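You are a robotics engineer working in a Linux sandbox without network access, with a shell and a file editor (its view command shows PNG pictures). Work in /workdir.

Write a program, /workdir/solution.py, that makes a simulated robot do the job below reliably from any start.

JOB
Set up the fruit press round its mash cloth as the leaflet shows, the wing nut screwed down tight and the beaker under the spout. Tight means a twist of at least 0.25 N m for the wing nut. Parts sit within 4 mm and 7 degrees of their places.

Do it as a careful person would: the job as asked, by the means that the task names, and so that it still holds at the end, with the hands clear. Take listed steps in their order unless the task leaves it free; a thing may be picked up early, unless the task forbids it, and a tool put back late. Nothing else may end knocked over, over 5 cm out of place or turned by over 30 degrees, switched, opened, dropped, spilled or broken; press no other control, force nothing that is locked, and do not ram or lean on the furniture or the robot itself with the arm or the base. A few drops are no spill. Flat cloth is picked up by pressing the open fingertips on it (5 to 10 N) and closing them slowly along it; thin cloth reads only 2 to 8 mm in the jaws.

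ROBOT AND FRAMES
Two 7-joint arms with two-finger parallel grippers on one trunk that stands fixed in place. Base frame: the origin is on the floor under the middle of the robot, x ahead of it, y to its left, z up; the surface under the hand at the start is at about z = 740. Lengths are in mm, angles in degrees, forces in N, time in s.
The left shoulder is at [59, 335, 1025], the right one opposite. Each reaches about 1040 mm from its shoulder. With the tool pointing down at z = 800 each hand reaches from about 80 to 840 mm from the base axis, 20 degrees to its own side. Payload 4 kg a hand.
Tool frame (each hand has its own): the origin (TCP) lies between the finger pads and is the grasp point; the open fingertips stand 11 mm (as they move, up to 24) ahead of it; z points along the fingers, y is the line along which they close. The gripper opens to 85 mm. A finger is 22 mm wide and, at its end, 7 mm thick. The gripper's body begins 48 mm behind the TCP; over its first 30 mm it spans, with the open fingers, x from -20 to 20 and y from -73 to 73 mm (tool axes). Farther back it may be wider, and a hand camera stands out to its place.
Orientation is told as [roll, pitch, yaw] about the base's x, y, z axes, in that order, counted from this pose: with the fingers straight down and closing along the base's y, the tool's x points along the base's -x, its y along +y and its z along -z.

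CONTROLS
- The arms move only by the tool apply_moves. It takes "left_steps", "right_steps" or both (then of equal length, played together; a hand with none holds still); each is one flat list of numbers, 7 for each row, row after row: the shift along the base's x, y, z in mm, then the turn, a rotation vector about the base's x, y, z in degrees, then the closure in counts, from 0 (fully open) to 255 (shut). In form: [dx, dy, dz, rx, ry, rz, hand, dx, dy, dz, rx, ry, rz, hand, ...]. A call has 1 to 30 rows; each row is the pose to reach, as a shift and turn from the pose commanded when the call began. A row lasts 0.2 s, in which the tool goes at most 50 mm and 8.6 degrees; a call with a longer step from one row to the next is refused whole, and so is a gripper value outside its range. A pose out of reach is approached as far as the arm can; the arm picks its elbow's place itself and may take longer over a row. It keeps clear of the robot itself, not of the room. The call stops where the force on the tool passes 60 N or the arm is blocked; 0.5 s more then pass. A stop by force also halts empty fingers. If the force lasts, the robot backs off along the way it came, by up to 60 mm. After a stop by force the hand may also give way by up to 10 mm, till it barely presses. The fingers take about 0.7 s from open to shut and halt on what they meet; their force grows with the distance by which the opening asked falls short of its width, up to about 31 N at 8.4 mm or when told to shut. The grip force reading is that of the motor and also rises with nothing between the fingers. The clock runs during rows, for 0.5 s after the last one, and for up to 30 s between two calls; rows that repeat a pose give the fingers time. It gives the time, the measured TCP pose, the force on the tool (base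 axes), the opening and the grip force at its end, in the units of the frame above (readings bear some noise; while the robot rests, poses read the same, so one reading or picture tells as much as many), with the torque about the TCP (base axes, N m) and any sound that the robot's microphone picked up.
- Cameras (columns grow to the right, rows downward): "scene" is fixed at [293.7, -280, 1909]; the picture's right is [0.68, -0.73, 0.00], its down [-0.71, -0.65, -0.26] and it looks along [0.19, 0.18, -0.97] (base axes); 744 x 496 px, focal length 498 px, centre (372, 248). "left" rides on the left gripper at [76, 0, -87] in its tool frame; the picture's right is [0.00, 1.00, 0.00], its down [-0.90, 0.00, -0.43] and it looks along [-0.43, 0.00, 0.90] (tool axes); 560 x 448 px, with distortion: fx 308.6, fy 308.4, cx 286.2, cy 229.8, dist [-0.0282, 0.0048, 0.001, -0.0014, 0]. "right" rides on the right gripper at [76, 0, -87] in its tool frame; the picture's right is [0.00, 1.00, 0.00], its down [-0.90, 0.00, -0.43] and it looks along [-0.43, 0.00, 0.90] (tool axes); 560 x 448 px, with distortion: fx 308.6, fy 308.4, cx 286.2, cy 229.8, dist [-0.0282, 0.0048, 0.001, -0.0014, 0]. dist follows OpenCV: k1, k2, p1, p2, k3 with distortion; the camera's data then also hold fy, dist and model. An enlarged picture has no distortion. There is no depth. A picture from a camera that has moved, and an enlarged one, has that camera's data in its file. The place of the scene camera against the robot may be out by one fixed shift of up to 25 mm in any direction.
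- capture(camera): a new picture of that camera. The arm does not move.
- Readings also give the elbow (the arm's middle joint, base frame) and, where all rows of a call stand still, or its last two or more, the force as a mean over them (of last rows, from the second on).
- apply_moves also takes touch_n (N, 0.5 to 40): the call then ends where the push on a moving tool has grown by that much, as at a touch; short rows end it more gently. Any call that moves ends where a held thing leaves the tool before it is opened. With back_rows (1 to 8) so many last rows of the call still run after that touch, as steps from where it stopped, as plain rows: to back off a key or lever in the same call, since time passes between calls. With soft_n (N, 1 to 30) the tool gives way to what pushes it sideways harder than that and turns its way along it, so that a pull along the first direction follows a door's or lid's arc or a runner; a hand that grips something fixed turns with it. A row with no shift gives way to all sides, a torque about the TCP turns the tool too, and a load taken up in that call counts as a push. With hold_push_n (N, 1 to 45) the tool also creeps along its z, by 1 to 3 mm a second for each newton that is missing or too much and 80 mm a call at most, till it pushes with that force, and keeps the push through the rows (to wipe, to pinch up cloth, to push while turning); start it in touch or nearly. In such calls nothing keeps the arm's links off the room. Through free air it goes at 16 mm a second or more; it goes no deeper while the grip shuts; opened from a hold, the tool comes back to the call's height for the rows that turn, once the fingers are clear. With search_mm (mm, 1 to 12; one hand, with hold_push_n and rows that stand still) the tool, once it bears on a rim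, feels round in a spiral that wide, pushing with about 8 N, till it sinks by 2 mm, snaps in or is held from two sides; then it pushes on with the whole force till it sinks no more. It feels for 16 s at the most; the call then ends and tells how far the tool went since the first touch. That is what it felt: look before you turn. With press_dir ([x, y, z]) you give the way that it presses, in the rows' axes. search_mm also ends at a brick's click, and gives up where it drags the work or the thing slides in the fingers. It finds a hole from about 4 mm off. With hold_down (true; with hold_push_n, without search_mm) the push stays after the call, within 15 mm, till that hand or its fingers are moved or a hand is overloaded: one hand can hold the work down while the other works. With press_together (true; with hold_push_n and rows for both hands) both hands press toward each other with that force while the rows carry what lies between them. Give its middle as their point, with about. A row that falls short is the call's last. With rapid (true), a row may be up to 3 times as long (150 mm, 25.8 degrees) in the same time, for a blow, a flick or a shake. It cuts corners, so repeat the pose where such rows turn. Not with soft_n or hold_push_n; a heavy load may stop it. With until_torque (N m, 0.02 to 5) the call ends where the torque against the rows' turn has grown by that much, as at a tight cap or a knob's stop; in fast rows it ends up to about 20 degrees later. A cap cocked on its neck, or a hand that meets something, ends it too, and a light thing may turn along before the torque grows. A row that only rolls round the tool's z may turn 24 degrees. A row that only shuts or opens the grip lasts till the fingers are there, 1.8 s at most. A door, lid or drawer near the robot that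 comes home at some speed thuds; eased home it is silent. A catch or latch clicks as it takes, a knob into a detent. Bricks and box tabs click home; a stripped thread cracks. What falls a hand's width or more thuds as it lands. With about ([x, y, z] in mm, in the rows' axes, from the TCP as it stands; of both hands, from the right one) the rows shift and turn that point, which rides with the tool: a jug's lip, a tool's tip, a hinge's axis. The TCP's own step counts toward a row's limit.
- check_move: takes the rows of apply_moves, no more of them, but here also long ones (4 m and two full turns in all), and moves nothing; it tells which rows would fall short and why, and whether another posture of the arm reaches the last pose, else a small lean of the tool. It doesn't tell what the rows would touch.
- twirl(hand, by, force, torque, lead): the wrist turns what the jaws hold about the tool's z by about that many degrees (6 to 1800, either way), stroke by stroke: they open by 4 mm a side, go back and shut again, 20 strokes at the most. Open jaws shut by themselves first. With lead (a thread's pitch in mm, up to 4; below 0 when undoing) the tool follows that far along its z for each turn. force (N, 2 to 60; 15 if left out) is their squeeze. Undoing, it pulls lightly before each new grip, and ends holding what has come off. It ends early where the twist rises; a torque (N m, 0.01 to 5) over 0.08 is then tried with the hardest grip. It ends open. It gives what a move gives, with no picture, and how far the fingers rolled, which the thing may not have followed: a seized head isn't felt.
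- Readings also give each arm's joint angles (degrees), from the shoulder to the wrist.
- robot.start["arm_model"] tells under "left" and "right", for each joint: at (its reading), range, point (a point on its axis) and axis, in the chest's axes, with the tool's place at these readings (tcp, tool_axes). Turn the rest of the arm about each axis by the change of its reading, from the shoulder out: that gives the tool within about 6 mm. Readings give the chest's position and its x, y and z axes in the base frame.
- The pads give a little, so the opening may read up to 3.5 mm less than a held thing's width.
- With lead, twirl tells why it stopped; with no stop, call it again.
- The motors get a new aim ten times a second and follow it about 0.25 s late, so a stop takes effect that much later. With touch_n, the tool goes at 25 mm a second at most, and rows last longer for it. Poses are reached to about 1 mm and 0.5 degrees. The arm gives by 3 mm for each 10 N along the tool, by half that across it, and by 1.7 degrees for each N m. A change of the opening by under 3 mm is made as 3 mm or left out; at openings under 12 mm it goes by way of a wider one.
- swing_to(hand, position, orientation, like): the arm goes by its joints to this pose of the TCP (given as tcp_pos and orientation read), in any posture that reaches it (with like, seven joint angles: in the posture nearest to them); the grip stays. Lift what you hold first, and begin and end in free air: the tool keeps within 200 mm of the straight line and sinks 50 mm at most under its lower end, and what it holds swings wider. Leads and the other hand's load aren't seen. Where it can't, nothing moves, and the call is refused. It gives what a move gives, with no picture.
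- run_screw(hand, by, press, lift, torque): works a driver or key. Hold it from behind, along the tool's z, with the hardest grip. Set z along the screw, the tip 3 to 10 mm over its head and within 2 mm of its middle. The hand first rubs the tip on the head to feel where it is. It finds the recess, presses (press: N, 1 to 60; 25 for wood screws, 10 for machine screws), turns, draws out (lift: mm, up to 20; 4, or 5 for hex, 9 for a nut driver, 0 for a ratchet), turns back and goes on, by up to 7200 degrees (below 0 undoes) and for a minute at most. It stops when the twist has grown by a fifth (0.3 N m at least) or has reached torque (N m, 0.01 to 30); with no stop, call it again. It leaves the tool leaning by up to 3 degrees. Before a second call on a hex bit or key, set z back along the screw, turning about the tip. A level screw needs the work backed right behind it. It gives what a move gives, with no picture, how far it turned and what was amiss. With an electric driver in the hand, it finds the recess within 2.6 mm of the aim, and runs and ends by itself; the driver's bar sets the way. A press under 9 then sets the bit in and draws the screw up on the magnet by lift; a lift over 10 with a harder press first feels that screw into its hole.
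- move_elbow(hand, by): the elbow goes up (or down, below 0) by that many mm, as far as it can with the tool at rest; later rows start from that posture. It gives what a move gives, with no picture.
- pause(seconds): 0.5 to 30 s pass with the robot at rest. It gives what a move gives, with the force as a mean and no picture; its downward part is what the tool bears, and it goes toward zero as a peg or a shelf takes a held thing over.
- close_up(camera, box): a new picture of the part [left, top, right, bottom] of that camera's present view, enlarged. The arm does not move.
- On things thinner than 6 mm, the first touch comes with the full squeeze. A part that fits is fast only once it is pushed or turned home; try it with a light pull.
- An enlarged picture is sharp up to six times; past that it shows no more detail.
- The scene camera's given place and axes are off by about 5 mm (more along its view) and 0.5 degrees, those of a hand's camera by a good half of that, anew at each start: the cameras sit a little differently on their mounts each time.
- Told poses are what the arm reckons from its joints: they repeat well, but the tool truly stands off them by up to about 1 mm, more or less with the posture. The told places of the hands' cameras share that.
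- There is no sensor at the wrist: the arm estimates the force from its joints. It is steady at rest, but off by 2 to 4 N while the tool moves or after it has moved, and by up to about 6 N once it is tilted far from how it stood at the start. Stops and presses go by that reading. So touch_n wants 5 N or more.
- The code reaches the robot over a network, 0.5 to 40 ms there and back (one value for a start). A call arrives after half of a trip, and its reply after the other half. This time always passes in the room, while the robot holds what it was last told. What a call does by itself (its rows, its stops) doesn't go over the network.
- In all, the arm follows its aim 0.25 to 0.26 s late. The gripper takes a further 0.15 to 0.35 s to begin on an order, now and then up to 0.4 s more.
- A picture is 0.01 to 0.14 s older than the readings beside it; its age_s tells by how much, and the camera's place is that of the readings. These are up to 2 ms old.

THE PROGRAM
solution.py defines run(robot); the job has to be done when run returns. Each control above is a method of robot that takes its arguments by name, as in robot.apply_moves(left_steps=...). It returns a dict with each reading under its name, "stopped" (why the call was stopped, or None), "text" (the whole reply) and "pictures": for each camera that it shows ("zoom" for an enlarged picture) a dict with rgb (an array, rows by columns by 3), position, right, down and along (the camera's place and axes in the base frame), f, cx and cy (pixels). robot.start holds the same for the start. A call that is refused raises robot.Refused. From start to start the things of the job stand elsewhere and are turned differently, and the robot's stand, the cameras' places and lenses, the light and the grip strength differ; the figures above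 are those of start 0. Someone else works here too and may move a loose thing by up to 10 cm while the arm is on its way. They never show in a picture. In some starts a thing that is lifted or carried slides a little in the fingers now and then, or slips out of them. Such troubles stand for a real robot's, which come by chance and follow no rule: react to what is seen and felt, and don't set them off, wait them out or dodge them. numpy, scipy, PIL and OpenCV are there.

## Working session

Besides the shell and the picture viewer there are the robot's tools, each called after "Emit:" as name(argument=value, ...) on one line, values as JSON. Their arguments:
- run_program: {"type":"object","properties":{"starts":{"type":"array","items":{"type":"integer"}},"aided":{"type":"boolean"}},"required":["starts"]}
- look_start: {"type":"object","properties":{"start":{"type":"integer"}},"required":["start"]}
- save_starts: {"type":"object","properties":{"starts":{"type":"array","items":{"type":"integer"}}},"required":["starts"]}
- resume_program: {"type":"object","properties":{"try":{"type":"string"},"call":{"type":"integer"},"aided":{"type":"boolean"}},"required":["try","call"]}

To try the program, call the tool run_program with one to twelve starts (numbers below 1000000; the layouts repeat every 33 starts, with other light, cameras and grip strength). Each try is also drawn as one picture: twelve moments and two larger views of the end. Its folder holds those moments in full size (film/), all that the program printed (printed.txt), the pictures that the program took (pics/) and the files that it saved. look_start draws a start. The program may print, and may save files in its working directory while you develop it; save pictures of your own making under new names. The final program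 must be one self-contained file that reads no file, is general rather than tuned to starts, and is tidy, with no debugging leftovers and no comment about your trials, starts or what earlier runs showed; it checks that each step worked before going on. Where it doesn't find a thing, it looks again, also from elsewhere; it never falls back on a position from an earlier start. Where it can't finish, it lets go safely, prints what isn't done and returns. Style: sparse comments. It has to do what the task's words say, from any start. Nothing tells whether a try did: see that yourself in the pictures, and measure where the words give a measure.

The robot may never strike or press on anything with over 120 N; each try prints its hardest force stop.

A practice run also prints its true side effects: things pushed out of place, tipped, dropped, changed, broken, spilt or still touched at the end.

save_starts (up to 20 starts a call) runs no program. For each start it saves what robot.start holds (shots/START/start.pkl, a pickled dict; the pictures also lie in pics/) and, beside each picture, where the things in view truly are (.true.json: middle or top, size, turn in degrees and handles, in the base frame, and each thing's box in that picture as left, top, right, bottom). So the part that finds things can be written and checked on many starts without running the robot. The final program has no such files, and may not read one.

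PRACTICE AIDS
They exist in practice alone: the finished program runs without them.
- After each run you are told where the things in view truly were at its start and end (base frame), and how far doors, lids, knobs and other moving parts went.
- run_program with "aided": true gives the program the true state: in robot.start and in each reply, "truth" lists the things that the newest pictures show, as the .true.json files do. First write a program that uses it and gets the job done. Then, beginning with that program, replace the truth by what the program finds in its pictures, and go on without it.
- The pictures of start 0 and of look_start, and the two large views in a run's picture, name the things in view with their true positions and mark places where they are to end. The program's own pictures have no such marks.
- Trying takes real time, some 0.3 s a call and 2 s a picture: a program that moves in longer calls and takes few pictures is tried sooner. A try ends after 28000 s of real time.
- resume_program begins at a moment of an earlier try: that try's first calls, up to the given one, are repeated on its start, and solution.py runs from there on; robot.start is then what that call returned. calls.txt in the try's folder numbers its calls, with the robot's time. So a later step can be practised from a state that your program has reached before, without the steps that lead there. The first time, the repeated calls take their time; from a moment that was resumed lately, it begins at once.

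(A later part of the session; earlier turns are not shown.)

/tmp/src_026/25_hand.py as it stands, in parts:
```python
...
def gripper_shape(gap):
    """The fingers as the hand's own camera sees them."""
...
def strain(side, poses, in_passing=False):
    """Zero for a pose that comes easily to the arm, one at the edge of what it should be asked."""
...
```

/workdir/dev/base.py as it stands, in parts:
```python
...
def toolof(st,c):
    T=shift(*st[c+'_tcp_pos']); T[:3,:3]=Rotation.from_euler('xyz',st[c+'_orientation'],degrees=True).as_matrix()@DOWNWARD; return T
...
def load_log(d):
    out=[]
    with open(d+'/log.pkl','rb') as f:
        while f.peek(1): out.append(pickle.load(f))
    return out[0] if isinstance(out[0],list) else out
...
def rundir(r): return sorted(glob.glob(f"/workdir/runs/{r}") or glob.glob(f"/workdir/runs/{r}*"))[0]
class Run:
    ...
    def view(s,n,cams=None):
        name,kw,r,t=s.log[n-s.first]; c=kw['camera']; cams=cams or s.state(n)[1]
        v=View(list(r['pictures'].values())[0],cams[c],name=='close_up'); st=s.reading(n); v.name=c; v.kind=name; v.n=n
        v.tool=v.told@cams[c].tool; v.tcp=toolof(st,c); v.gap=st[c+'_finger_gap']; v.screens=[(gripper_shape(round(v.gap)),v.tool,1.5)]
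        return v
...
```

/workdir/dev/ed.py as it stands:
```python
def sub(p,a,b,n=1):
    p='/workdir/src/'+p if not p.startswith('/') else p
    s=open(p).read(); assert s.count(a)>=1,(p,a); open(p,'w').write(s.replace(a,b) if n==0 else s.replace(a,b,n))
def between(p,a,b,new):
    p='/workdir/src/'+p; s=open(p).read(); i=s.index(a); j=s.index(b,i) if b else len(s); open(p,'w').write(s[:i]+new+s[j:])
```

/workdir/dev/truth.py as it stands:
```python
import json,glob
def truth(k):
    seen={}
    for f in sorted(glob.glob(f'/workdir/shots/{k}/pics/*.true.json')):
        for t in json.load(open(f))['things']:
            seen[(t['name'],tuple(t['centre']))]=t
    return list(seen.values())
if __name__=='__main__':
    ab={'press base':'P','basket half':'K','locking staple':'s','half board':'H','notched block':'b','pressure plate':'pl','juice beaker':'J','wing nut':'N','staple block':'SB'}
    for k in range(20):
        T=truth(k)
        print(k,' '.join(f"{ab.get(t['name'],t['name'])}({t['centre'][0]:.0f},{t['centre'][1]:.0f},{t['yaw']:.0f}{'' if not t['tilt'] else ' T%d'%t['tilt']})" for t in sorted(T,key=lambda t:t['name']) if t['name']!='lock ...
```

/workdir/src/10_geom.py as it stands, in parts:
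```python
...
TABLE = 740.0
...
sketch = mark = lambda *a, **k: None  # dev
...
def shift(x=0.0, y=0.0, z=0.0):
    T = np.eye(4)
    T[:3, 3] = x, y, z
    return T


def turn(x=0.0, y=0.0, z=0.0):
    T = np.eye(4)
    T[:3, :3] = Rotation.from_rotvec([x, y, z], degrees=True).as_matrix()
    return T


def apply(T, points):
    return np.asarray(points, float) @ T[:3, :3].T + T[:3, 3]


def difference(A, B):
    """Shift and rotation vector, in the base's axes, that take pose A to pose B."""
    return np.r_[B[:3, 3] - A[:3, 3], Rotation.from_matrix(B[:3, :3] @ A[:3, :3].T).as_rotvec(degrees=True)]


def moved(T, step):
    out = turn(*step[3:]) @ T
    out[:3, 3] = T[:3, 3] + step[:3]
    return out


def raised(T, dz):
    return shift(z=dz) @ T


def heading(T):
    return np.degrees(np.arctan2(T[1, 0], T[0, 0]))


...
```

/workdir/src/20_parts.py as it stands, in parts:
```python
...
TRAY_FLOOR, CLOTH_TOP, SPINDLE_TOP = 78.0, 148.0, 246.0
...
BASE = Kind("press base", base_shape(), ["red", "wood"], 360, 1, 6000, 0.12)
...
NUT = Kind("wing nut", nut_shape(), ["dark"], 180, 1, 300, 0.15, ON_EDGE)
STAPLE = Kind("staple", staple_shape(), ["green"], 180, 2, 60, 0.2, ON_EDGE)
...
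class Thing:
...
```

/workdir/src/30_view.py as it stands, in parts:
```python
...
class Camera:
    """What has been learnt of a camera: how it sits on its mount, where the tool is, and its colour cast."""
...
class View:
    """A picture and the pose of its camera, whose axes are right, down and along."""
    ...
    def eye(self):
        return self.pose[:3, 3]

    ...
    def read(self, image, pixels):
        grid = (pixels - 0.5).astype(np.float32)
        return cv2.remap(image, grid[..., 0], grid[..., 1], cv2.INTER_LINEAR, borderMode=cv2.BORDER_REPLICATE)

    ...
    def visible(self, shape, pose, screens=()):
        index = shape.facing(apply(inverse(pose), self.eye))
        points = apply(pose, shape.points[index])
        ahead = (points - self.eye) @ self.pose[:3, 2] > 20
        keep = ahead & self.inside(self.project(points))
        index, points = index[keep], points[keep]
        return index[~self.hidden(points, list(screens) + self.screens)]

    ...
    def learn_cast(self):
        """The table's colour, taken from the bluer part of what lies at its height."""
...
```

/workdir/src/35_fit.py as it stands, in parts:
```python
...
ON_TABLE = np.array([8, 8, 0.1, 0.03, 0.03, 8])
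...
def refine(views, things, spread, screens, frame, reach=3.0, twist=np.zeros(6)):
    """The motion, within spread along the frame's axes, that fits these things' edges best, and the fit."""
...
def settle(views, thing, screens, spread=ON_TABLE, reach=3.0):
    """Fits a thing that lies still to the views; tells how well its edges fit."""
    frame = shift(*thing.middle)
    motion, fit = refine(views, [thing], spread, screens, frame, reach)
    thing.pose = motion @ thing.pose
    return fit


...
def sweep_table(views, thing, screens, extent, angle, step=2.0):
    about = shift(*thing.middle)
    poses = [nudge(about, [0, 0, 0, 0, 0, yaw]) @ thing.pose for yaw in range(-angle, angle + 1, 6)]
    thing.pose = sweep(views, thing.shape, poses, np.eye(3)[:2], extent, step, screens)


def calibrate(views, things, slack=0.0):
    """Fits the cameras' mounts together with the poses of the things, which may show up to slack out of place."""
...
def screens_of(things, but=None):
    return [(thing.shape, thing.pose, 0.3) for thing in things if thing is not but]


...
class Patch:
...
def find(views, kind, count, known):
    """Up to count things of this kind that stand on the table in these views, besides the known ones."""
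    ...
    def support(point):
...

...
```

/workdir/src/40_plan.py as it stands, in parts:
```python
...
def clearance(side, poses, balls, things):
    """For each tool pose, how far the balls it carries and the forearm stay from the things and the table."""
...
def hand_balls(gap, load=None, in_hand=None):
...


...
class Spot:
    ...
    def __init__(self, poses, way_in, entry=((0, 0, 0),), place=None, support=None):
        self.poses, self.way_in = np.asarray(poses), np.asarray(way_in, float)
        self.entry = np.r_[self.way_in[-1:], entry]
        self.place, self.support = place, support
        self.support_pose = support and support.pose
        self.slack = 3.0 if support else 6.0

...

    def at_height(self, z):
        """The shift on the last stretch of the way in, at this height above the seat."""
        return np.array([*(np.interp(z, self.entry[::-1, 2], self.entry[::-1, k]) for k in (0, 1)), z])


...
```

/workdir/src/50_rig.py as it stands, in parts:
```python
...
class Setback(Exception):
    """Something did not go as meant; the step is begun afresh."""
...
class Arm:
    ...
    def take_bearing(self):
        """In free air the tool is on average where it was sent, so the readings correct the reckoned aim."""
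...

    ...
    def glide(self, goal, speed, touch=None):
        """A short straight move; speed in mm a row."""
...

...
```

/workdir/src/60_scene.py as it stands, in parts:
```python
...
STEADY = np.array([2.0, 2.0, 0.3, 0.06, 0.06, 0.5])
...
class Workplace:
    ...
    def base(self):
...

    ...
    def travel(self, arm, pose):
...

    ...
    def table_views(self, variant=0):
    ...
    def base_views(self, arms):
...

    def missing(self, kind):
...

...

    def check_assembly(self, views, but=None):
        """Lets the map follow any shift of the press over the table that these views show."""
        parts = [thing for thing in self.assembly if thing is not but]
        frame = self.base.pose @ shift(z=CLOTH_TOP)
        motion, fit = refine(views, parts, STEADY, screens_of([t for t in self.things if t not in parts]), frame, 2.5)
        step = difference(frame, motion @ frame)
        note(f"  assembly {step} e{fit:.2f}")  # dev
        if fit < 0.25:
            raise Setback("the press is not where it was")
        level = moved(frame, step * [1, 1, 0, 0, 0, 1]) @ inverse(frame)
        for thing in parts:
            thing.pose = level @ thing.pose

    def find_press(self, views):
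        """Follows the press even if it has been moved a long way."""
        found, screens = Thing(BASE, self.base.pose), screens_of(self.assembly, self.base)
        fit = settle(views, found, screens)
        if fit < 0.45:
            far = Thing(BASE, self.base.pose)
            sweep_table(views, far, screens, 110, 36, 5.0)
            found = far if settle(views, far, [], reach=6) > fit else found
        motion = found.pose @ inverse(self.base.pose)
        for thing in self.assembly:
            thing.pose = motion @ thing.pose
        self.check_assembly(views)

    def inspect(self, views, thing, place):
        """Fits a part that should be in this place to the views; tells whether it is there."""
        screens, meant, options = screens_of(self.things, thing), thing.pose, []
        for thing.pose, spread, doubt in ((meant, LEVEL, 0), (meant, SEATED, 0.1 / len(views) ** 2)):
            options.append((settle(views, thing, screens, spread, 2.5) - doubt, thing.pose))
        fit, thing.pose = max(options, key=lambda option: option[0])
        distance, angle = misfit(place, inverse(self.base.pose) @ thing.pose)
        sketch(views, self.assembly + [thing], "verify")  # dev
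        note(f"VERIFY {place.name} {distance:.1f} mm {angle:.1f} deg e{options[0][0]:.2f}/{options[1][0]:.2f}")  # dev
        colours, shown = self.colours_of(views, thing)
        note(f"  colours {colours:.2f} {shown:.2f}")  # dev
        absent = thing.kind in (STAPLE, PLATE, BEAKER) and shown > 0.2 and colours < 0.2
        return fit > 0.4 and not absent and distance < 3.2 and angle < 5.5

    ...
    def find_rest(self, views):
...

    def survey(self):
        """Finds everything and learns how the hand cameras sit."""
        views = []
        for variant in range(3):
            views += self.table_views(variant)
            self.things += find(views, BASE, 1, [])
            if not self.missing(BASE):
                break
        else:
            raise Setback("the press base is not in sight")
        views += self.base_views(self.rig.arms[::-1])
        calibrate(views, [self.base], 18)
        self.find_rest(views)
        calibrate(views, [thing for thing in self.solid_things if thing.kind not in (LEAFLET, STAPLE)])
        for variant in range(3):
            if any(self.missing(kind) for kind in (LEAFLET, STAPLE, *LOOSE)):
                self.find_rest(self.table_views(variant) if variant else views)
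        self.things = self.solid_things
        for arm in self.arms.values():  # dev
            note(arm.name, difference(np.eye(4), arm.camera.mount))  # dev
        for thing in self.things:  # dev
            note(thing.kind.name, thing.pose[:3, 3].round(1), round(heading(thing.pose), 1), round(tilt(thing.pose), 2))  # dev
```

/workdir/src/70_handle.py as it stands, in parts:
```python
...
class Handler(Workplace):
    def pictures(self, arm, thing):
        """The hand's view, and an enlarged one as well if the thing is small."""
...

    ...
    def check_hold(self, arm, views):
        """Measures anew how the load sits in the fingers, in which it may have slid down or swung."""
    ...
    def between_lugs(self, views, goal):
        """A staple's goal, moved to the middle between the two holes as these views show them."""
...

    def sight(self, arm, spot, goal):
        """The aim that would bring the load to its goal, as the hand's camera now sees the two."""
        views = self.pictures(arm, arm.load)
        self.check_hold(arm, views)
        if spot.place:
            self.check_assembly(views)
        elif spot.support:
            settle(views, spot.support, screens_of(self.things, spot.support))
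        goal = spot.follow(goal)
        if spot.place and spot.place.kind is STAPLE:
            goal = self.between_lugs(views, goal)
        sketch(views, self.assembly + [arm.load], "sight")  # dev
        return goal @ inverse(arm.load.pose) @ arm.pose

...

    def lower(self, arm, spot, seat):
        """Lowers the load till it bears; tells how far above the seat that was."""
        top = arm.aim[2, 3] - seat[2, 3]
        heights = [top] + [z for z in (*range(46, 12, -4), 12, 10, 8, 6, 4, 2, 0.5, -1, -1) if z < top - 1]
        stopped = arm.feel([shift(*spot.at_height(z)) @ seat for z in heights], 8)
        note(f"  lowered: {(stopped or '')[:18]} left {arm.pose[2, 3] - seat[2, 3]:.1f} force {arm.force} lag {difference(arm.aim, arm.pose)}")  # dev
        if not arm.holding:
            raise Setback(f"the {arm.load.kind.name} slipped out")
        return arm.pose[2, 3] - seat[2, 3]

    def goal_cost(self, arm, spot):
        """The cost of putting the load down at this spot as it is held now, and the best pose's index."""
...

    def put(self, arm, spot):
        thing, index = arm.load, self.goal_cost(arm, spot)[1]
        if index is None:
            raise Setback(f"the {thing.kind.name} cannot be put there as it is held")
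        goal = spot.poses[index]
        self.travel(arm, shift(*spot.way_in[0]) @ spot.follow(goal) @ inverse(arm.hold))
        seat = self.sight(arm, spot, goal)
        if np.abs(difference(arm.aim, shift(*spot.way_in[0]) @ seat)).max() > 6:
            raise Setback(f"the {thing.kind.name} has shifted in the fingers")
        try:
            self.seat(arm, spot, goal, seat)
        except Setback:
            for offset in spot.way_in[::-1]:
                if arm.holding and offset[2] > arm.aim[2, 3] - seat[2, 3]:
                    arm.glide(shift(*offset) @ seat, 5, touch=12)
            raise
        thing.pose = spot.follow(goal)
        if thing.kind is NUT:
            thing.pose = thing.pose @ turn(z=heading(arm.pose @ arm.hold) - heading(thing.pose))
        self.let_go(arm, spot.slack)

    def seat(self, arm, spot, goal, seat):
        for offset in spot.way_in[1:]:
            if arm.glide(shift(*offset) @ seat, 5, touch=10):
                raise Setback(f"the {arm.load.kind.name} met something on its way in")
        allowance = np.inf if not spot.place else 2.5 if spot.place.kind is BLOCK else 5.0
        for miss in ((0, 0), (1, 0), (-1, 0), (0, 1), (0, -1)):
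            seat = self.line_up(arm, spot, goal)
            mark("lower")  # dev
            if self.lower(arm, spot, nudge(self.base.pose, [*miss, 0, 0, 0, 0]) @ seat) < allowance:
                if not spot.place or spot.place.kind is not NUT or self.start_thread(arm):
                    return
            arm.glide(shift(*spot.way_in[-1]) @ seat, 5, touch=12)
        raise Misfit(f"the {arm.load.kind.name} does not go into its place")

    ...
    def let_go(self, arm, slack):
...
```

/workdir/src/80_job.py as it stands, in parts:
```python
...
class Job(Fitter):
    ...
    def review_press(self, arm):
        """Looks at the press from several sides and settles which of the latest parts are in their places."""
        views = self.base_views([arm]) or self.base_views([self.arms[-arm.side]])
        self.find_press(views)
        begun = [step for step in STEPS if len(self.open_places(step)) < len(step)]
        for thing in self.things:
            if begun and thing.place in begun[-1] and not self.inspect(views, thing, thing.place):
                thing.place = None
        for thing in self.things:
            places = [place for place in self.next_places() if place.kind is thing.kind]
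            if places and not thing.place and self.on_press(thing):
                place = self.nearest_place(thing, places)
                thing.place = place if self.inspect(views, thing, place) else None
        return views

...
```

View /tmp/a.png

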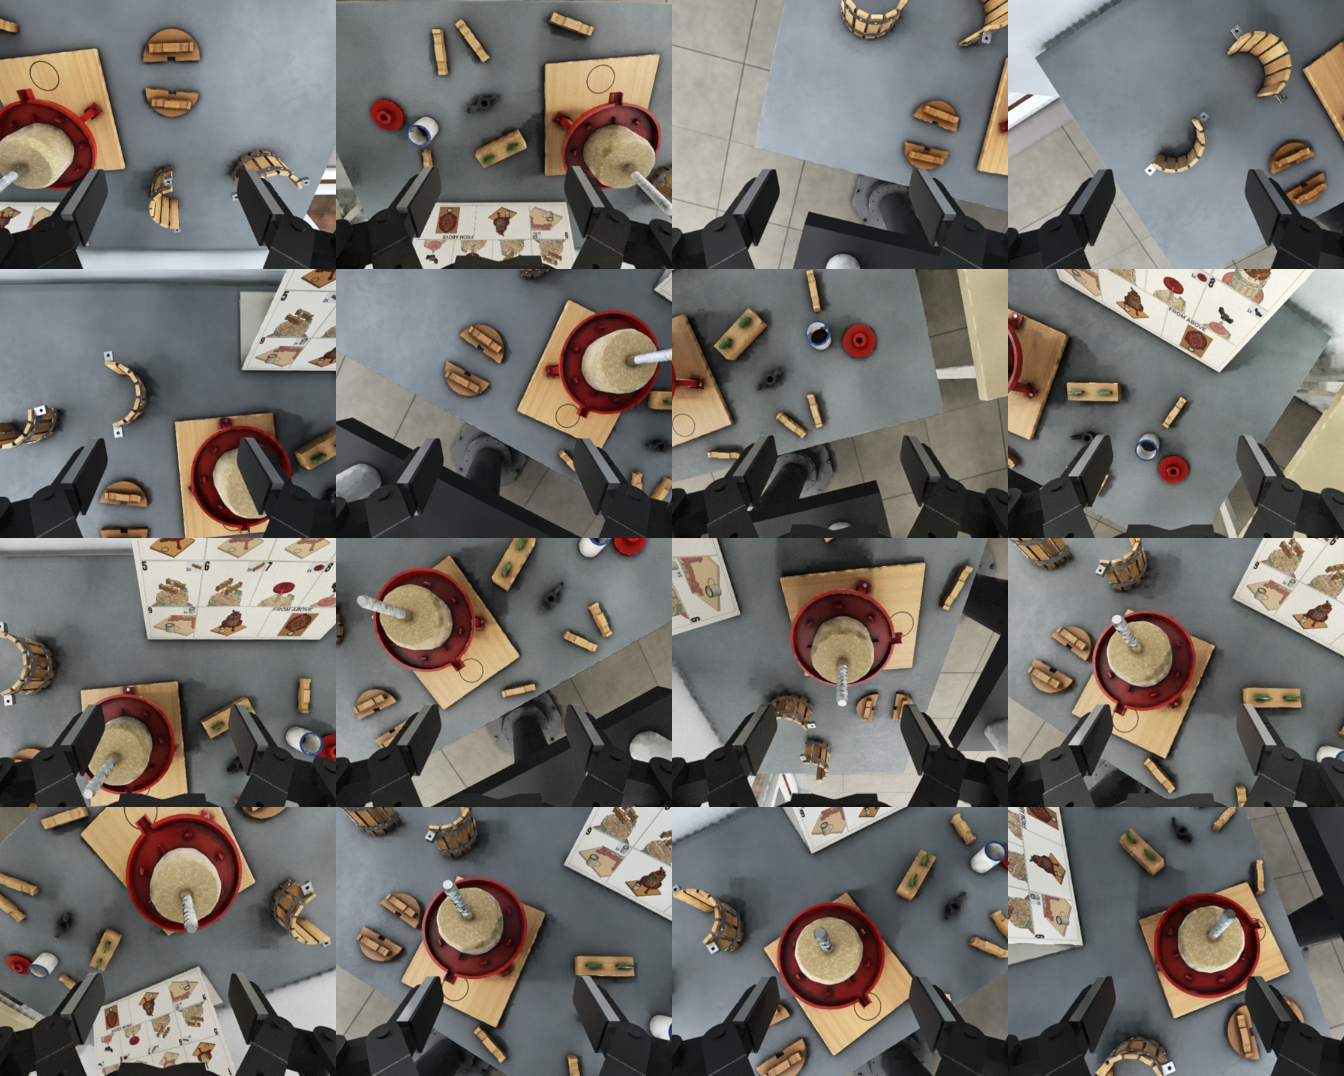

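```bash
cd /workdir; for r in runs/0{20,21,22,23,24,25,26,27,28}_start*; do echo "$r $(grep -m2 -E '\] (left|right) \[' $r/notes.txt | sed 's/.*\] \(left\|right\)//' | tr '\n' ' ') $(grep -m1 -E '^\[[0-9]+\] press base' $r/notes.txt) | $(grep -E 'not where it was' $r/notes.txt | head -3 | cut -c1-60 | tr '\n' ' ')"; done 2>/dev/null | cut -c1-250; grep -B6 -A3 "SETBACK" runs/028_start9/notes.txt | cut -c1-160; grep -E "FOUND|gone" runs/028_start9/notes.txt; grep -E "^\[3[0-9]\] notched" runs/028_start9/notes.txt
```

```text
runs/020_start0  [-1.61 -1.6  -0.29  0.07  0.1  -0.27]  [ 0.26 -2.85  0.11  0.16  0.23  0.25]  [33] press base [652.7 -42.1 739.8] -88.6 0.05 | 
runs/020_start1  [-0.63 -2.05 -5.44  0.07 -0.17  0.02]  [-0.97  0.45  4.61  0.    0.27  0.24]  [32] press base [748.1 -31.6 740. ] 168.3 0.07 | 
runs/020_start11  [-2.26 -1.38  1.19  0.11  0.05 -0.19]  [-1.35 -1.61 -2.6   0.07 -0.16 -0.01]  [31] press base [557.1   1.  739.8] 90.7 0.02 | [70] SETBACK the basket half is not where it was [84] SETBACK the basket half is not where it was [156] SE
runs/020_start16  [ 0.16 -3.25 -5.07  0.02  0.16 -0.2 ]  [-4.82 -0.12  0.03  0.05 -0.48  0.09]  [52] press base [ 656.4 -104.9  739.9] -82.0 0.05 | 
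runs/021_start16   | 
runs/022_start16   | 
runs/023_start1  [-0.87 -2.22 -5.52  0.04 -0.15  0.  ]  [-0.91  0.11  4.68 -0.03  0.26  0.22]  [32] press base [748.2 -31.5 740. ] 168.3 0.08 | 
runs/023_start11  [-2.23 -1.28  1.17  0.14  0.04 -0.18]  [-1.28 -1.61 -2.44  0.07 -0.17 -0.02]  [31] press base [557.1   1.  739.7] 90.7 0.02 | 
runs/023_start16  [ 0.1  -3.64 -5.25 -0.08  0.17 -0.17]  [-5.3   0.6  -0.3   0.09 -0.44  0.13]  [34] press base [ 656.  -104.6  739.9] -82.1 0.06 | 
runs/023_start3   | 
runs/023_start4  [-0.07 -0.46  0.53  0.05  0.    0.14]  [-0.03 -0.11  9.73  0.24 -0.21  0.14]  [71] press base [651.8 104.2 739.5] -92.0 0.02 | 
runs/023_start9  [-1.   -1.1   6.7   0.16  0.08  0.08]  [-0.5  -3.13  4.51 -0.08 -0.17  0.18]  [32] press base [708.9  27.1 740. ] -93.4 0.02 | 
runs/024_start1  [-0.63 -2.15 -5.61  0.03 -0.16  0.02]  [-1.12  0.45  4.6  -0.02  0.28  0.24]  [32] press base [747.9 -31.5 740. ] 168.3 0.08 | 
runs/024_start11  [-2.35 -1.13  1.31  0.15  0.05 -0.2 ]  [-1.34 -1.68 -2.31  0.08 -0.18 -0.05]  [31] press base [557.1   1.  739.7] 90.7 0.02 | 
runs/024_start16  [ 1.38 -2.76 -5.54 -0.24  0.04 -0.21]  [-2.21 -1.06 -1.07  0.02  0.08  0.11]  [52] press base [ 654.9 -113.   739.9] -82.4 0.05 | [171] SETBACK, trying again: the press is not where it was 
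runs/024_start3  [ 1.82  0.34 -6.34  0.01 -0.01 -0.15]  [-1.44  2.67 -4.   -0.05 -0.3   0.19]  [32] press base [668.9  11.9 739.6] -88.9 0.05 | 
runs/024_start4  [-0.2  -0.59  0.44  0.06  0.02  0.14]  [ 0.1  -0.2   9.61  0.23 -0.23  0.11]  [35] press base [651.9 104.2 739.5] -92.0 0.02 | 
runs/024_start5  [ 0.27  0.97 -2.97  0.06 -0.12  0.  ]  [ 0.99  2.38 -5.81 -0.01 -0.04  0.13]  [33] press base [639.  -43.3 739.7] -93.7 0.04 | 
runs/025_start10   | 
runs/025_start12   | 
runs/025_start13  [ 1.59 -5.31 -3.05  0.01  0.16  0.06]  [-0.29  0.91  0.38 -0.17  0.14  0.02]  [32] press base [654.9 -21.6 739.9] -92.8 0.04 | 
runs/025_start14  [ 1.36 -0.23 -1.37 -0.06 -0.07  0.05]  [ 0.79  0.15 -6.14 -0.1   0.11 -0.09]  [33] press base [630.7  79.  739.4] -90.1 0.07 | 
runs/025_start15  [ 0.05 -2.85 -0.12 -0.02 -0.24  0.04]  [-1.65 -0.58 -0.99  0.31  0.14 -0.22]  [34] press base [658.7  68.4 739.8] -96.3 0.05 | 
runs/025_start17  [ 2.31 -3.25  1.9  -0.16 -0.   -0.18]  [ 2.14 -1.66 -0.22  0.17 -0.2  -0.27]  [35] press base [663.   32.2 739.7] -92.7 0.05 | 
runs/025_start18   | 
runs/025_start19   | 
runs/025_start2   | 
runs/025_start6   | 
runs/025_start7  [-1.83 -2.38 -2.67  0.29 -0.07 -0.02]  [-0.65  3.48  0.63  0.19  0.16 -0.18]  [33] press base [664.9  89.9 739.9] -93.8 0.02 | 
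runs/025_start8   | 
runs/026_start0  [-1.27 -1.86 -0.25  0.06  0.07 -0.26]  [ 0.17 -3.28  0.09  0.13  0.26  0.22]  [33] press base [652.7 -42.1 739.9] -88.5 0.04 | 
runs/026_start1  [-0.68 -1.95 -5.52  0.06 -0.17  0.02]  [-1.    0.31  4.61 -0.05  0.27  0.24]  [32] press base [747.9 -31.5 739.9] 168.3 0.08 | 
runs/026_start16  [ 1.85 -3.93 -5.05 -0.09  0.04 -0.17]  [-5.62  0.52 -0.2   0.08 -0.4   0.11]  [34] press base [ 656.1 -104.3  739.8] -82.1 0.02 | 
runs/026_start2  [-1.68 -0.2   2.07  0.09 -0.16  0.2 ]  [-0.29 -2.24 -1.09  0.15  0.14 -0.16]  [31] press base [489.1  34.8 739.9] 91.4 0.01 | 
runs/026_start6  [-1.24  1.51 -9.33 -0.01 -0.05 -0.16]  [-2.47  0.82  3.33 -0.01 -0.02  0.02]  [33] press base [572.3  82.  739.6] -92.1 0.04 | 
runs/026_start8  [-1.07 -3.09 -0.98 -0.22  0.19  0.18]  [-0.48  0.99 -2.48  0.25  0.07  0.09]  [33] press base [639.3  68.7 739.5] -91.9 0.04 | 
runs/027_start10  [ 0.18 -0.74 -4.26  0.08 -0.14 -0.06]  [ 0.3   2.32  0.24 -0.14 -0.17 -0.05]  [31] press base [535.2 -37.8 739.7] -90.2 0.05 | [512] SETBACK the pressure plate is not where it was 
runs/027_start12  [-0.93  0.21  1.15 -0.04  0.1  -0.14]  [ 3.   -0.68 -2.24 -0.09  0.11 -0.1 ]  [33] press base [594.  -22.5 739.5] -84.7 0.03 | 
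runs/027_start18  [ 0.69 -4.46 -1.82 -0.09 -0.12 -0.12]  [-1.73 -3.13 -1.95  0.12 -0.11 -0.15]  [33] press base [630.6 -20.6 739.8] -90.1 0.02 | 
runs/027_start19  [ 1.8   1.32 -5.61 -0.04  0.22 -0.09]  [-3.53 -3.04  1.17 -0.22 -0.13  0.27]  [33] press base [564.4  29.9 739.8] -88.4 0.05 | 
runs/027_start3  [ 1.83  0.2  -6.26 -0.02 -0.03 -0.15]  [-1.37  2.57 -3.82 -0.05 -0.31  0.19]  [34] press base [669.   11.9 739.7] -88.9 0.05 | 
runs/027_start9  [-1.01 -1.31  6.63  0.17  0.08  0.07]  [-0.47 -3.44  4.5  -0.08 -0.16  0.16]  [32] press base [709.1  27.1 739.9] -93.4 0.02 | 
runs/028_start10  [ 0.14 -0.52 -4.24  0.08 -0.14 -0.07]  [ 0.38  2.57  0.23 -0.11 -0.19 -0.06]  [31] press base [535.  -37.8 739.7] -90.2 0.06 | 
runs/028_start12  [-3.46 -8.7   8.96 -0.32  0.25  1.2 ]  [13.08  1.84  2.04 -0.63 -1.98  0.14]  [69] press base [591.8 -16.5 740. ] -85.2 0.04 | [82] SETBACK, trying again: the press is not where it was [84] SETBACK, trying again: the press is not wh
runs/028_start18  [ 0.48 -4.23 -1.81 -0.07 -0.11 -0.12]  [-1.66 -3.09 -1.92  0.12 -0.13 -0.14]  [33] press base [630.6 -20.5 739.8] -90.1 0.02 | 
runs/028_start19  [ 2.02  1.3  -5.8  -0.05  0.19 -0.1 ]  [-3.39 -3.33  1.13 -0.25 -0.14  0.28]  [33] press base [564.4  29.8 739.9] -88.4 0.05 | 
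runs/028_start9  [-1.11 -1.23  6.68  0.16  0.09  0.09]  [-0.64 -3.46  4.72 -0.09 -0.16  0.16]  [32] press base [708.9  27.2 739.9] -93.5 0.02 | [219] SETBACK the notched block is not where it was 
[216]   colours 0.81 0.00
[216] MARK step
[216] === upper block left cost 1.1 width 14 lean 12 clock 382.1
[217]     go right [-16.1, 14.8, 25.9, 84.1, -6.4, 82.5, 81.9] 390.3
[218]     go left [62.2, 53.1, 27.4, 71.4, -13.4, 67.6, -124.6] 396.1
[219] confirm notched block [12.61 12.1  -0.   -0.    0.   -6.68] e0.00 c-0.21 n1.00
[219] SETBACK the notched block is not where it was
[219] MARK recover
[221]     go left [70.0, 44.7, 32.4, 63.7, 22.7, 67.5, -85.1] 400.8
[223]     go left [5.1, 20.5, -22.6, 93.6, 8.2, 32.1, 0.4] 403.8
[237] FOUND notched block [497.96  36.09 748.56] 88 t0
[32] notched block [456.4 -19.5 740. ] 87.5 0.01
[32] notched block [ 607.1 -225.6  740.1] 58.3 0.0
[32] notched block [ 480.1 -320.8  740. ] 147.7 0.0
[32] notched block [ 774.6 -238.3  740.1] 126.3 0.0
```

```bash
cd /workdir; cat runs/02[4-8]_start*/notes.txt | grep -v "^\[.*SEEK" | grep "  assembly" | sed 's/.* e//' | python -c "
import sys,numpy as np
a=np.array([float(x) for x in sys.stdin]); print(len(a),np.percentile(a,[0.5,1,2,5,10,25,50,75]))"
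cat > dev/t_cal2.py <<'E'
# per-view agreement on the base after the first calibration; optional fake move of d mm from view k on
exec(open('/workdir/dev/base.py').read())
rng=np.random.default_rng(1)
for a in sys.argv[1:]:
    r,*m=a.split(':'); d=rundir(r); cams={c:Camera() for c in('left','right','scene')}
    L=[]
    with open(d+'/log.pkl','rb') as f: L=load_log(d)[:45]
    V=[]; st=L[0][2]
    for n,kw,rr,t in L[1:]:
        if isinstance(rr,tuple): continue
        if 'clock' in rr: st=rr
        if n=='capture':
            c=kw['camera']; v=View(list(rr['pictures'].values())[0],cams[c]); v.tool=toolof(st,c); v.screens=[(gripper_shape(85),v.tool,1.5)]; V.append(v)
    V=V[:14]; del L
    if m:
        ang=rng.uniform(0,7); S=shift(float(m[1])*np.cos(ang),float(m[1])*np.sin(ang))
        for v in V[int(m[0]):]: v.told=S@v.told; v.screens=[(s,S@p,g) for s,p,g in v.screens]
    note=lambda *a:None
    for v in V[:8]: v.learn_cast()
    B=find(V[:8],BASE,1,[])
    if not B: print(a,'no base'); continue
    B=B[0]; calibrate(V,[B],18); out=[]
    for v in V:
        n=len(v.visible(B.shape,B.pose))
        if n>60:
            t=Thing(BASE,B.pose); e=settle([v],t,[],ON_TABLE,5); e0=settle([v],Thing(BASE,B.pose),[],np.full(6,.01),.4)
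            out.append((n,e0,e,np.linalg.norm((t.pose-B.pose)[:2,3])))
    o=np.array(out)
    print(a,len(o),'e0 min table',o[:-6,1].min().round(2),'close',o[-6:,1].min().round(2),'mean',o[:,1].mean().round(2),'| e min',o[:-6,2].min().round(2),o[-6:,2].min().round(2),'| d max',o[:-6,3].max().round(1),o[-6:,3].max().round(1),'mounts',[difference(np.eye(4),cams[c].mount)[:3].round(1).tolist() for c in('left','right')],flush=True)
E
(timeout 560 python dev/t_cal2.py 028_start12 028_start9 028_start10 028_start18 028_start19 026_start0 026_start1 026_start16 026_start2 026_start6 026_start8 028_start9:3:10 028_start9:9:10 028_start9:11:10 028_start9:13:10 028_start9:5:40 > /tmp/l1.txt 2>&1 &) ; timeout 560 python dev/t_cal2.py 024_start11 024_start16 024_start3 024_start4 024_start5 025_start13 025_start14 025_start15 025_start17 025_start7 028_start18:9:5 028_start18:11:5 028_start18:8:5 028_start18:8:20 028_start18:3:60 028_start18:12:60; sleep 20; cat /tmp/l1.txt
```

```text
1135 [0.29 0.32 0.48 0.59 0.62 0.66 0.7  0.76]
024_start11 14 e0 min table 0.68 close 0.57 mean 0.78 | e min 0.69 0.62 | d max 1.2 1.4 mounts [[-6.6, -0.5, 0.6], [-1.7, -2.2, -3.0]]
024_start16 12 e0 min table 0.63 close 0.36 mean 0.74 | e min 0.68 0.85 | d max 1.6 2.4 mounts [[2.8, -3.7, -5.8], [-5.4, -0.4, -0.6]]
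024_start3 14 e0 min table 0.53 close 0.82 mean 0.81 | e min 0.65 0.84 | d max 1.7 0.3 mounts [[2.1, 0.3, -6.9], [-2.0, 3.7, -4.5]]
024_start4 12 e0 min table 0.62 close 0.74 mean 0.83 | e min 0.68 0.84 | d max 1.1 0.8 mounts [[-0.3, -0.4, 0.3], [-0.2, -0.4, 9.2]]
024_start5 13 e0 min table 0.62 close 0.79 mean 0.83 | e min 0.73 0.83 | d max 1.4 0.5 mounts [[0.6, 1.0, -3.1], [1.1, 2.2, -5.8]]
025_start13 13 e0 min table 0.55 close 0.86 mean 0.83 | e min 0.76 0.87 | d max 1.9 0.3 mounts [[2.1, -5.2, -3.6], [-0.3, 1.4, -0.1]]
025_start14 12 e0 min table 0.66 close 0.76 mean 0.8 | e min 0.68 0.85 | d max 0.9 0.8 mounts [[1.2, -0.4, -1.5], [-0.2, -0.0, -6.8]]
025_start15 12 e0 min table 0.57 close 0.83 mean 0.82 | e min 0.59 0.87 | d max 0.9 0.5 mounts [[-0.1, -3.3, -0.1], [-2.1, -1.1, -1.4]]
025_start17 13 e0 min table 0.59 close 0.85 mean 0.83 | e min 0.64 0.87 | d max 1.5 0.5 mounts [[2.8, -3.0, 1.5], [1.6, -1.6, -0.4]]
025_start7 12 e0 min table 0.55 close 0.85 mean 0.84 | e min 0.61 0.87 | d max 0.8 0.4 mounts [[-1.7, -2.0, -3.2], [-0.2, 3.3, 0.3]]
028_start18:9:5 13 e0 min table 0.3 close 0.33 mean 0.59 | e min 0.75 0.85 | d max 4.8 3.1 mounts [[-0.9, -3.4, -1.1], [0.7, -2.8, -2.0]]
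028_start18:11:5 13 e0 min table 0.68 close 0.31 mean 0.7 | e min 0.78 0.82 | d max 1.6 6.0 mounts [[3.1, -3.6, -0.5], [-1.9, -2.6, -2.0]]
028_start18:8:5 13 e0 min table 0.39 close 0.68 mean 0.66 | e min 0.49 0.77 | d max 5.6 0.7 mounts [[1.5, -3.5, -1.9], [-0.2, 3.2, -1.5]]
028_start18:8:20 13 e0 min table 0.18 close 0.27 mean 0.34 | e min 0.41 0.4 | d max 6.3 5.1 mounts [[1.5, 1.2, -0.9], [-1.5, -0.1, -7.8]]
028_start18:3:60 14 e0 min table 0.06 close 0.85 mean 0.69 | e min 0.09 0.86 | d max 3.9 0.3 mounts [[0.2, -3.6, -1.8], [-2.0, -2.5, -2.1]]
028_start18:12:60 13 e0 min table 0.65 close 0.14 mean 0.7 | e min 0.67 0.14 | d max 1.6 0.9 mounts [[-7.3, -3.4, -0.9], [-2.4, -2.3, -2.0]]
028_start12 13 e0 min table 0.37 close 0.09 mean 0.36 | e min 0.42 0.1 | d max 4.5 4.2 mounts [[-3.2, -8.2, 8.2], [12.1, -1.3, 1.0]]
028_start9 13 e0 min table 0.58 close 0.81 mean 0.81 | e min 0.65 0.87 | d max 3.1 0.5 mounts [[-1.0, -1.3, 6.3], [-1.0, -2.5, 4.2]]
028_start10 13 e0 min table 0.72 close 0.67 mean 0.82 | e min 0.76 0.82 | d max 0.5 0.9 mounts [[0.2, -1.0, -4.4], [0.2, 2.4, -0.0]]
028_start18 13 e0 min table 0.68 close 0.86 mean 0.86 | e min 0.78 0.86 | d max 1.6 0.3 mounts [[0.2, -3.8, -1.8], [-2.1, -2.4, -2.0]]
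028_start19 14 e0 min table 0.34 close 0.74 mean 0.78 | e min 0.69 0.81 | d max 4.2 0.8 mounts [[2.1, 1.0, -5.7], [-3.6, -2.5, 1.1]]
026_start0 13 e0 min table 0.58 close 0.83 mean 0.83 | e min 0.8 0.89 | d max 1.5 0.6 mounts [[-1.4, -1.6, -0.6], [0.0, -2.7, -0.3]]
026_start1 12 e0 min table 0.56 close 0.77 mean 0.75 | e min 0.53 0.8 | d max 3.2 0.5 mounts [[-0.7, -1.7, -5.7], [-0.6, 0.9, 4.7]]
026_start16 12 e0 min table 0.65 close 0.52 mean 0.76 | e min 0.71 0.86 | d max 1.6 1.6 mounts [[2.6, -3.6, -5.6], [-5.7, -0.2, -0.2]]
026_start2 13 e0 min table 0.42 close 0.69 mean 0.77 | e min 0.55 0.76 | d max 1.6 0.9 mounts [[-2.2, -0.1, 2.1], [-0.4, -2.8, -1.4]]
026_start6 12 e0 min table 0.64 close 0.83 mean 0.83 | e min 0.66 0.85 | d max 1.1 0.5 mounts [[-1.8, 2.1, -9.6], [-2.9, 1.6, 2.9]]
026_start8 12 e0 min table 0.57 close 0.82 mean 0.82 | e min 0.64 0.84 | d max 1.6 0.3 mounts [[-0.9, -2.4, -1.2], [-0.7, 1.1, -2.8]]
028_start9:3:10 13 e0 min table 0.22 close 0.8 mean 0.67 | e min 0.43 0.86 | d max 6.9 0.6 mounts [[-3.4, 1.0, 6.0], [-1.0, -2.4, 4.3]]
028_start9:9:10 13 e0 min table 0.42 close 0.3 mean 0.5 | e min 0.59 0.41 | d max 5.4 6.8 mounts [[2.8, 1.2, 4.9], [-8.0, -0.8, 5.4]]
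028_start9:11:10 13 e0 min table 0.37 close 0.24 mean 0.59 | e min 0.61 0.46 | d max 5.8 6.2 mounts [[7.1, -1.4, 5.8], [-1.3, -2.3, 4.2]]
028_start9:13:10 13 e0 min table 0.59 close 0.2 mean 0.76 | e min 0.64 0.3 | d max 3.0 4.9 mounts [[-1.1, -1.0, 6.3], [-1.0, -2.3, 4.2]]
028_start9:5:40 13 e0 min table 0.18 close 0.15 mean 0.28 | e min 0.19 0.16 | d max 9.1 5.2 mounts [[-4.1, 1.1, 2.3], [3.0, -8.5, 2.2]]
```

```bash
cd /workdir; grep -n "follow\|support_pose\|find_press\|goal" src/60_scene.py src/7*.py src/80_job.py | cut -c1-170; cat > /tmp/e.py <<'E'
exec(open('/workdir/dev/ed.py').read())
between('40_plan.py','        self.poses, self.way_in = np.asarray(poses)','    def at_height','''        self.on_support = inverse(support.pose) @ poses if support else np.asarray(poses)
        self.way_in = np.asarray(way_in, float)
        self.entry = np.r_[self.way_in[-1:], entry]
        self.place, self.support = place, support
        self.slack = 3.0 if support else 6.0

    @property
    def poses(self):
        return self.support.pose @ self.on_support if self.support else self.on_support

''')
between('60_scene.py','    def check_assembly','    def inspect','''    def fit_assembly(self, views, parts, motion, spread, reach):
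        """How well these parts of the press fit the views after about this motion, and the motion found."""
        frame = motion @ self.base.pose @ shift(z=CLOTH_TOP)
        copies = [Thing(thing.kind, motion @ thing.pose) for thing in parts]
        change, fit = refine(views, copies, spread, screens_of([t for t in self.things if t not in parts]), frame, reach)
        step = difference(frame, change @ frame)
        note(f"  assembly {step} e{fit:.2f}")  # dev
        return fit, moved(frame, step * [1, 1, 0, 0, 0, 1]) @ inverse(frame) @ motion

    def check_assembly(self, views, but=None):
        """Lets the map follow any shift of the press over the table that these views show."""
        parts = [thing for thing in self.assembly if thing is not but]
        fit, motion = self.fit_assembly(views, parts, np.eye(4), STEADY, 2.5)
        if fit < 0.55:
            far = Thing(BASE, self.base.pose)
            sweep_table(views[:1] if views[-1].enlarged else views, far, [], 110, 18, 5.0)
            far_fit, far_motion = self.fit_assembly(views, parts, far.pose @ inverse(self.base.pose), ON_TABLE, 6)
            if far_fit > max(fit + 0.1, 0.5):
                note("PRESS MOVED", difference(self.base.pose, far_motion @ self.base.pose))  # dev
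                fit, motion = far_fit, far_motion
        if fit < 0.25:
            raise Setback("the press is not where it was")
        for thing in self.assembly:
            thing.pose = motion @ thing.pose

''')
between('60_scene.py','    def survey','        self.find_rest(views)\n        calibrate','''    def find_base(self):
        """Finds the base and roughly how the cameras sit; looks anew if the views disagree on its place."""
        unseen = list(self.things)
        for variant in range(3):
            self.things = list(unseen)
            for arm in self.rig.arms:
                arm.camera.mount = np.eye(4)
            views = self.table_views(variant)
            self.things += find(views, BASE, 1, [])
            if not self.missing(BASE):
                views += self.base_views(self.rig.arms[::-1])
                calibrate(views, [self.base], 18)
                fits = [settle([view], Thing(BASE, self.base.pose), [], STEADY, 2.5) for view in views
                        if len(view.visible(BASE.shape, self.base.pose)) > 60]
                note("base fits", np.array(fits))  # dev
                if min(fits, default=0) > 0.45:
                    break
        if self.missing(BASE):
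            raise Setback("the press base is not in sight")
        return views

    def survey(self):
        """Finds everything and learns how the hand cameras sit."""
        views = self.find_base()
''')
sub('80_job.py','self.find_press(views)','self.check_assembly(views)')
between('70_handle.py','    def sight(','    def lower','''    def sight(self, arm, spot, index):
        """The aim that would bring the load to this pose of the spot, as the hand's camera now sees the two."""
        views = self.pictures(arm, arm.load)
        self.check_hold(arm, views)
        if spot.place:
            self.check_assembly(views)
        elif spot.support:
            settle(views, spot.support, screens_of(self.things, spot.support))
        goal = spot.poses[index]
        if spot.place and spot.place.kind is STAPLE:
            goal = self.between_lugs(views, goal)
        sketch(views, self.assembly + [arm.load], "sight")  # dev
        return goal @ inverse(arm.load.pose) @ arm.pose

    def line_up(self, arm, spot, index):
        """Brings the load over its seat; gives the aim at which it would sit there."""
        for attempt in range(3):
            arm.take_bearing()
            seat = self.sight(arm, spot, index)
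            error = difference(arm.aim @ arm.hold, shift(*spot.way_in[-1]) @ seat @ arm.hold)
            note(f"  line up {error} lag {difference(arm.aim, arm.pose)}")  # dev
            if np.abs(error).max() > 12:
                raise Setback(f"the {arm.load.kind.name} has shifted in the fingers")
            if np.abs(error).max() < 1.5 or attempt == 2:
                return seat
            arm.glide(shift(*spot.way_in[-1]) @ seat, 3)

''')
between('70_handle.py','    def put(','        allowance =','''    def goal_index(self, arm, spot):
        index = self.goal_cost(arm, spot)[1]
        if index is None:
            raise Setback(f"the {arm.load.kind.name} cannot be put there as it is held")
        return index

    def come_near(self, arm, spot):
        """Stops higher than the spindle, if the arm can, to see that the press is still where it was."""
        entry = shift(*spot.way_in[0]) @ spot.poses[self.goal_index(arm, spot)]
        lowest = apply(entry, arm.load.shape.corners)[:, 2].min()
        balls = hand_balls(arm.gap, arm.load.shape, arm.hold)
        others = [thing for thing in self.things if thing is not arm.load]
        for rise in np.arange(TABLE + SPINDLE_TOP + 10 - lowest, 30, -20):
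            stop = raised(entry, rise) @ inverse(arm.hold)
            if strain(arm.side, stop) < 0.95 and clearance(arm.side, [stop], balls, others)[0] > 10:
                self.travel(arm, stop)
                views = self.pictures(arm, arm.load)
                self.check_hold(arm, views)
                return self.check_assembly(views)

    def put(self, arm, spot):
        if spot.place:
            self.come_near(arm, spot)
        thing, index = arm.load, self.goal_index(arm, spot)
        self.travel(arm, shift(*spot.way_in[0]) @ spot.poses[index] @ inverse(arm.hold))
        seat = self.sight(arm, spot, index)
        if np.abs(difference(arm.aim, shift(*spot.way_in[0]) @ seat)).max() > 6:
            raise Setback(f"the {thing.kind.name} has shifted in the fingers")
        try:
            self.seat(arm, spot, index, seat)
        except Setback:
            for offset in spot.way_in[::-1]:
                if arm.holding and offset[2] > arm.aim[2, 3] - seat[2, 3]:
                    arm.glide(shift(*offset) @ seat, 5, touch=12)
            raise
        thing.pose = spot.poses[index]
        if thing.kind is NUT:
            thing.pose = thing.pose @ turn(z=heading(arm.pose @ arm.hold) - heading(thing.pose))
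        self.let_go(arm, spot.slack)

    def seat(self, arm, spot, index, seat):
        for offset in spot.way_in[1:]:
            if arm.glide(shift(*offset) @ seat, 5, touch=10):
                raise Setback(f"the {arm.load.kind.name} met something on its way in")
''')
sub('70_handle.py','seat = self.line_up(arm, spot, goal)','seat = self.line_up(arm, spot, index)')
E
python /tmp/e.py; grep -n "goal" src/70_handle.py; grep -n "follow" src/*.py dev/*.py
```

```text
src/60_scene.py:171:        """Lets the map follow any shift of the press over the table that these views show."""
src/60_scene.py:183:    def find_press(self, views):
src/70_handle.py:101:    def between_lugs(self, views, goal):
src/70_handle.py:102:        """A staple's goal, moved to the middle between the two holes as these views show them."""
src/70_handle.py:103:        lugs = [Thing(LUG, self.base.pose @ turn(z=90 - 90 * np.sign((inverse(self.base.pose) @ goal)[1, 3]))
src/70_handle.py:111:        return moved(goal, np.r_[(after - before).mean(0), np.degrees(np.cross(unit(a), unit(b))) * 0.5 * UP])
src/70_handle.py:113:    def sight(self, arm, spot, goal):
src/70_handle.py:114:        """The aim that would bring the load to its goal, as the hand's camera now sees the two."""
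src/70_handle.py:121:        goal = spot.follow(goal)
src/70_handle.py:123:            goal = self.between_lugs(views, goal)
src/70_handle.py:125:        return goal @ inverse(arm.load.pose) @ arm.pose
src/70_handle.py:127:    def line_up(self, arm, spot, goal):
src/70_handle.py:131:            seat = self.sight(arm, spot, goal)
src/70_handle.py:150:    def goal_cost(self, arm, spot):
src/70_handle.py:153:        best = best_goal(arm.side, arm.load.kind, Grip(inverse(arm.hold), arm.grip.width, 0), spot, others)
src/70_handle.py:155:            return best_goal(arm.side, arm.load.kind, arm.grip, spot, others)
src/70_handle.py:159:        thing, index = arm.load, self.goal_cost(arm, spot)[1]
src/70_handle.py:162:        goal = spot.poses[index]
src/70_handle.py:163:        self.travel(arm, shift(*spot.way_in[0]) @ spot.follow(goal) @ inverse(arm.hold))
src/70_handle.py:164:        seat = self.sight(arm, spot, goal)
src/70_handle.py:168:            self.seat(arm, spot, goal, seat)
src/70_handle.py:174:        thing.pose = spot.follow(goal)
src/70_handle.py:179:    def seat(self, arm, spot, goal, seat):
src/70_handle.py:185:            seat = self.line_up(arm, spot, goal)
src/70_handle.py:236:            for spot in [spot for spot in spots if self.goal_cost(arm, spot)[1] is not None][:1]:
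src/75_nut.py:57:            goal = roll + 5 if wary else min(roll + stride, LAST_ROLL)
src/75_nut.py:58:            rolls = spanner.rolls(roll, goal, 8 + stride / 18)
src/75_nut.py:62:            roll = (roll + goal) / 2 + heading(inverse(spanner.pose((roll + goal) / 2)) @ arm.aim)
src/80_job.py:88:        self.find_press(views)
101:    def between_lugs(self, views, goal):
102:        """A staple's goal, moved to the middle between the two holes as these views show them."""
103:        lugs = [Thing(LUG, self.base.pose @ turn(z=90 - 90 * np.sign((inverse(self.base.pose) @ goal)[1, 3]))
111:        return moved(goal, np.r_[(after - before).mean(0), np.degrees(np.cross(unit(a), unit(b))) * 0.5 * UP])
121:        goal = spot.poses[index]
123:            goal = self.between_lugs(views, goal)
125:        return goal @ inverse(arm.load.pose) @ arm.pose
150:    def goal_cost(self, arm, spot):
153:        best = best_goal(arm.side, arm.load.kind, Grip(inverse(arm.hold), arm.grip.width, 0), spot, others)
155:            return best_goal(arm.side, arm.load.kind, arm.grip, spot, others)
158:    def goal_index(self, arm, spot):
159:        index = self.goal_cost(arm, spot)[1]
166:        entry = shift(*spot.way_in[0]) @ spot.poses[self.goal_index(arm, spot)]
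181:        thing, index = arm.load, self.goal_index(arm, spot)
255:            for spot in [spot for spot in spots if self.goal_cost(arm, spot)[1] is not None][:1]:
src/60_scene.py:180:        """Lets the map follow any shift of the press over the table that these views show."""
```

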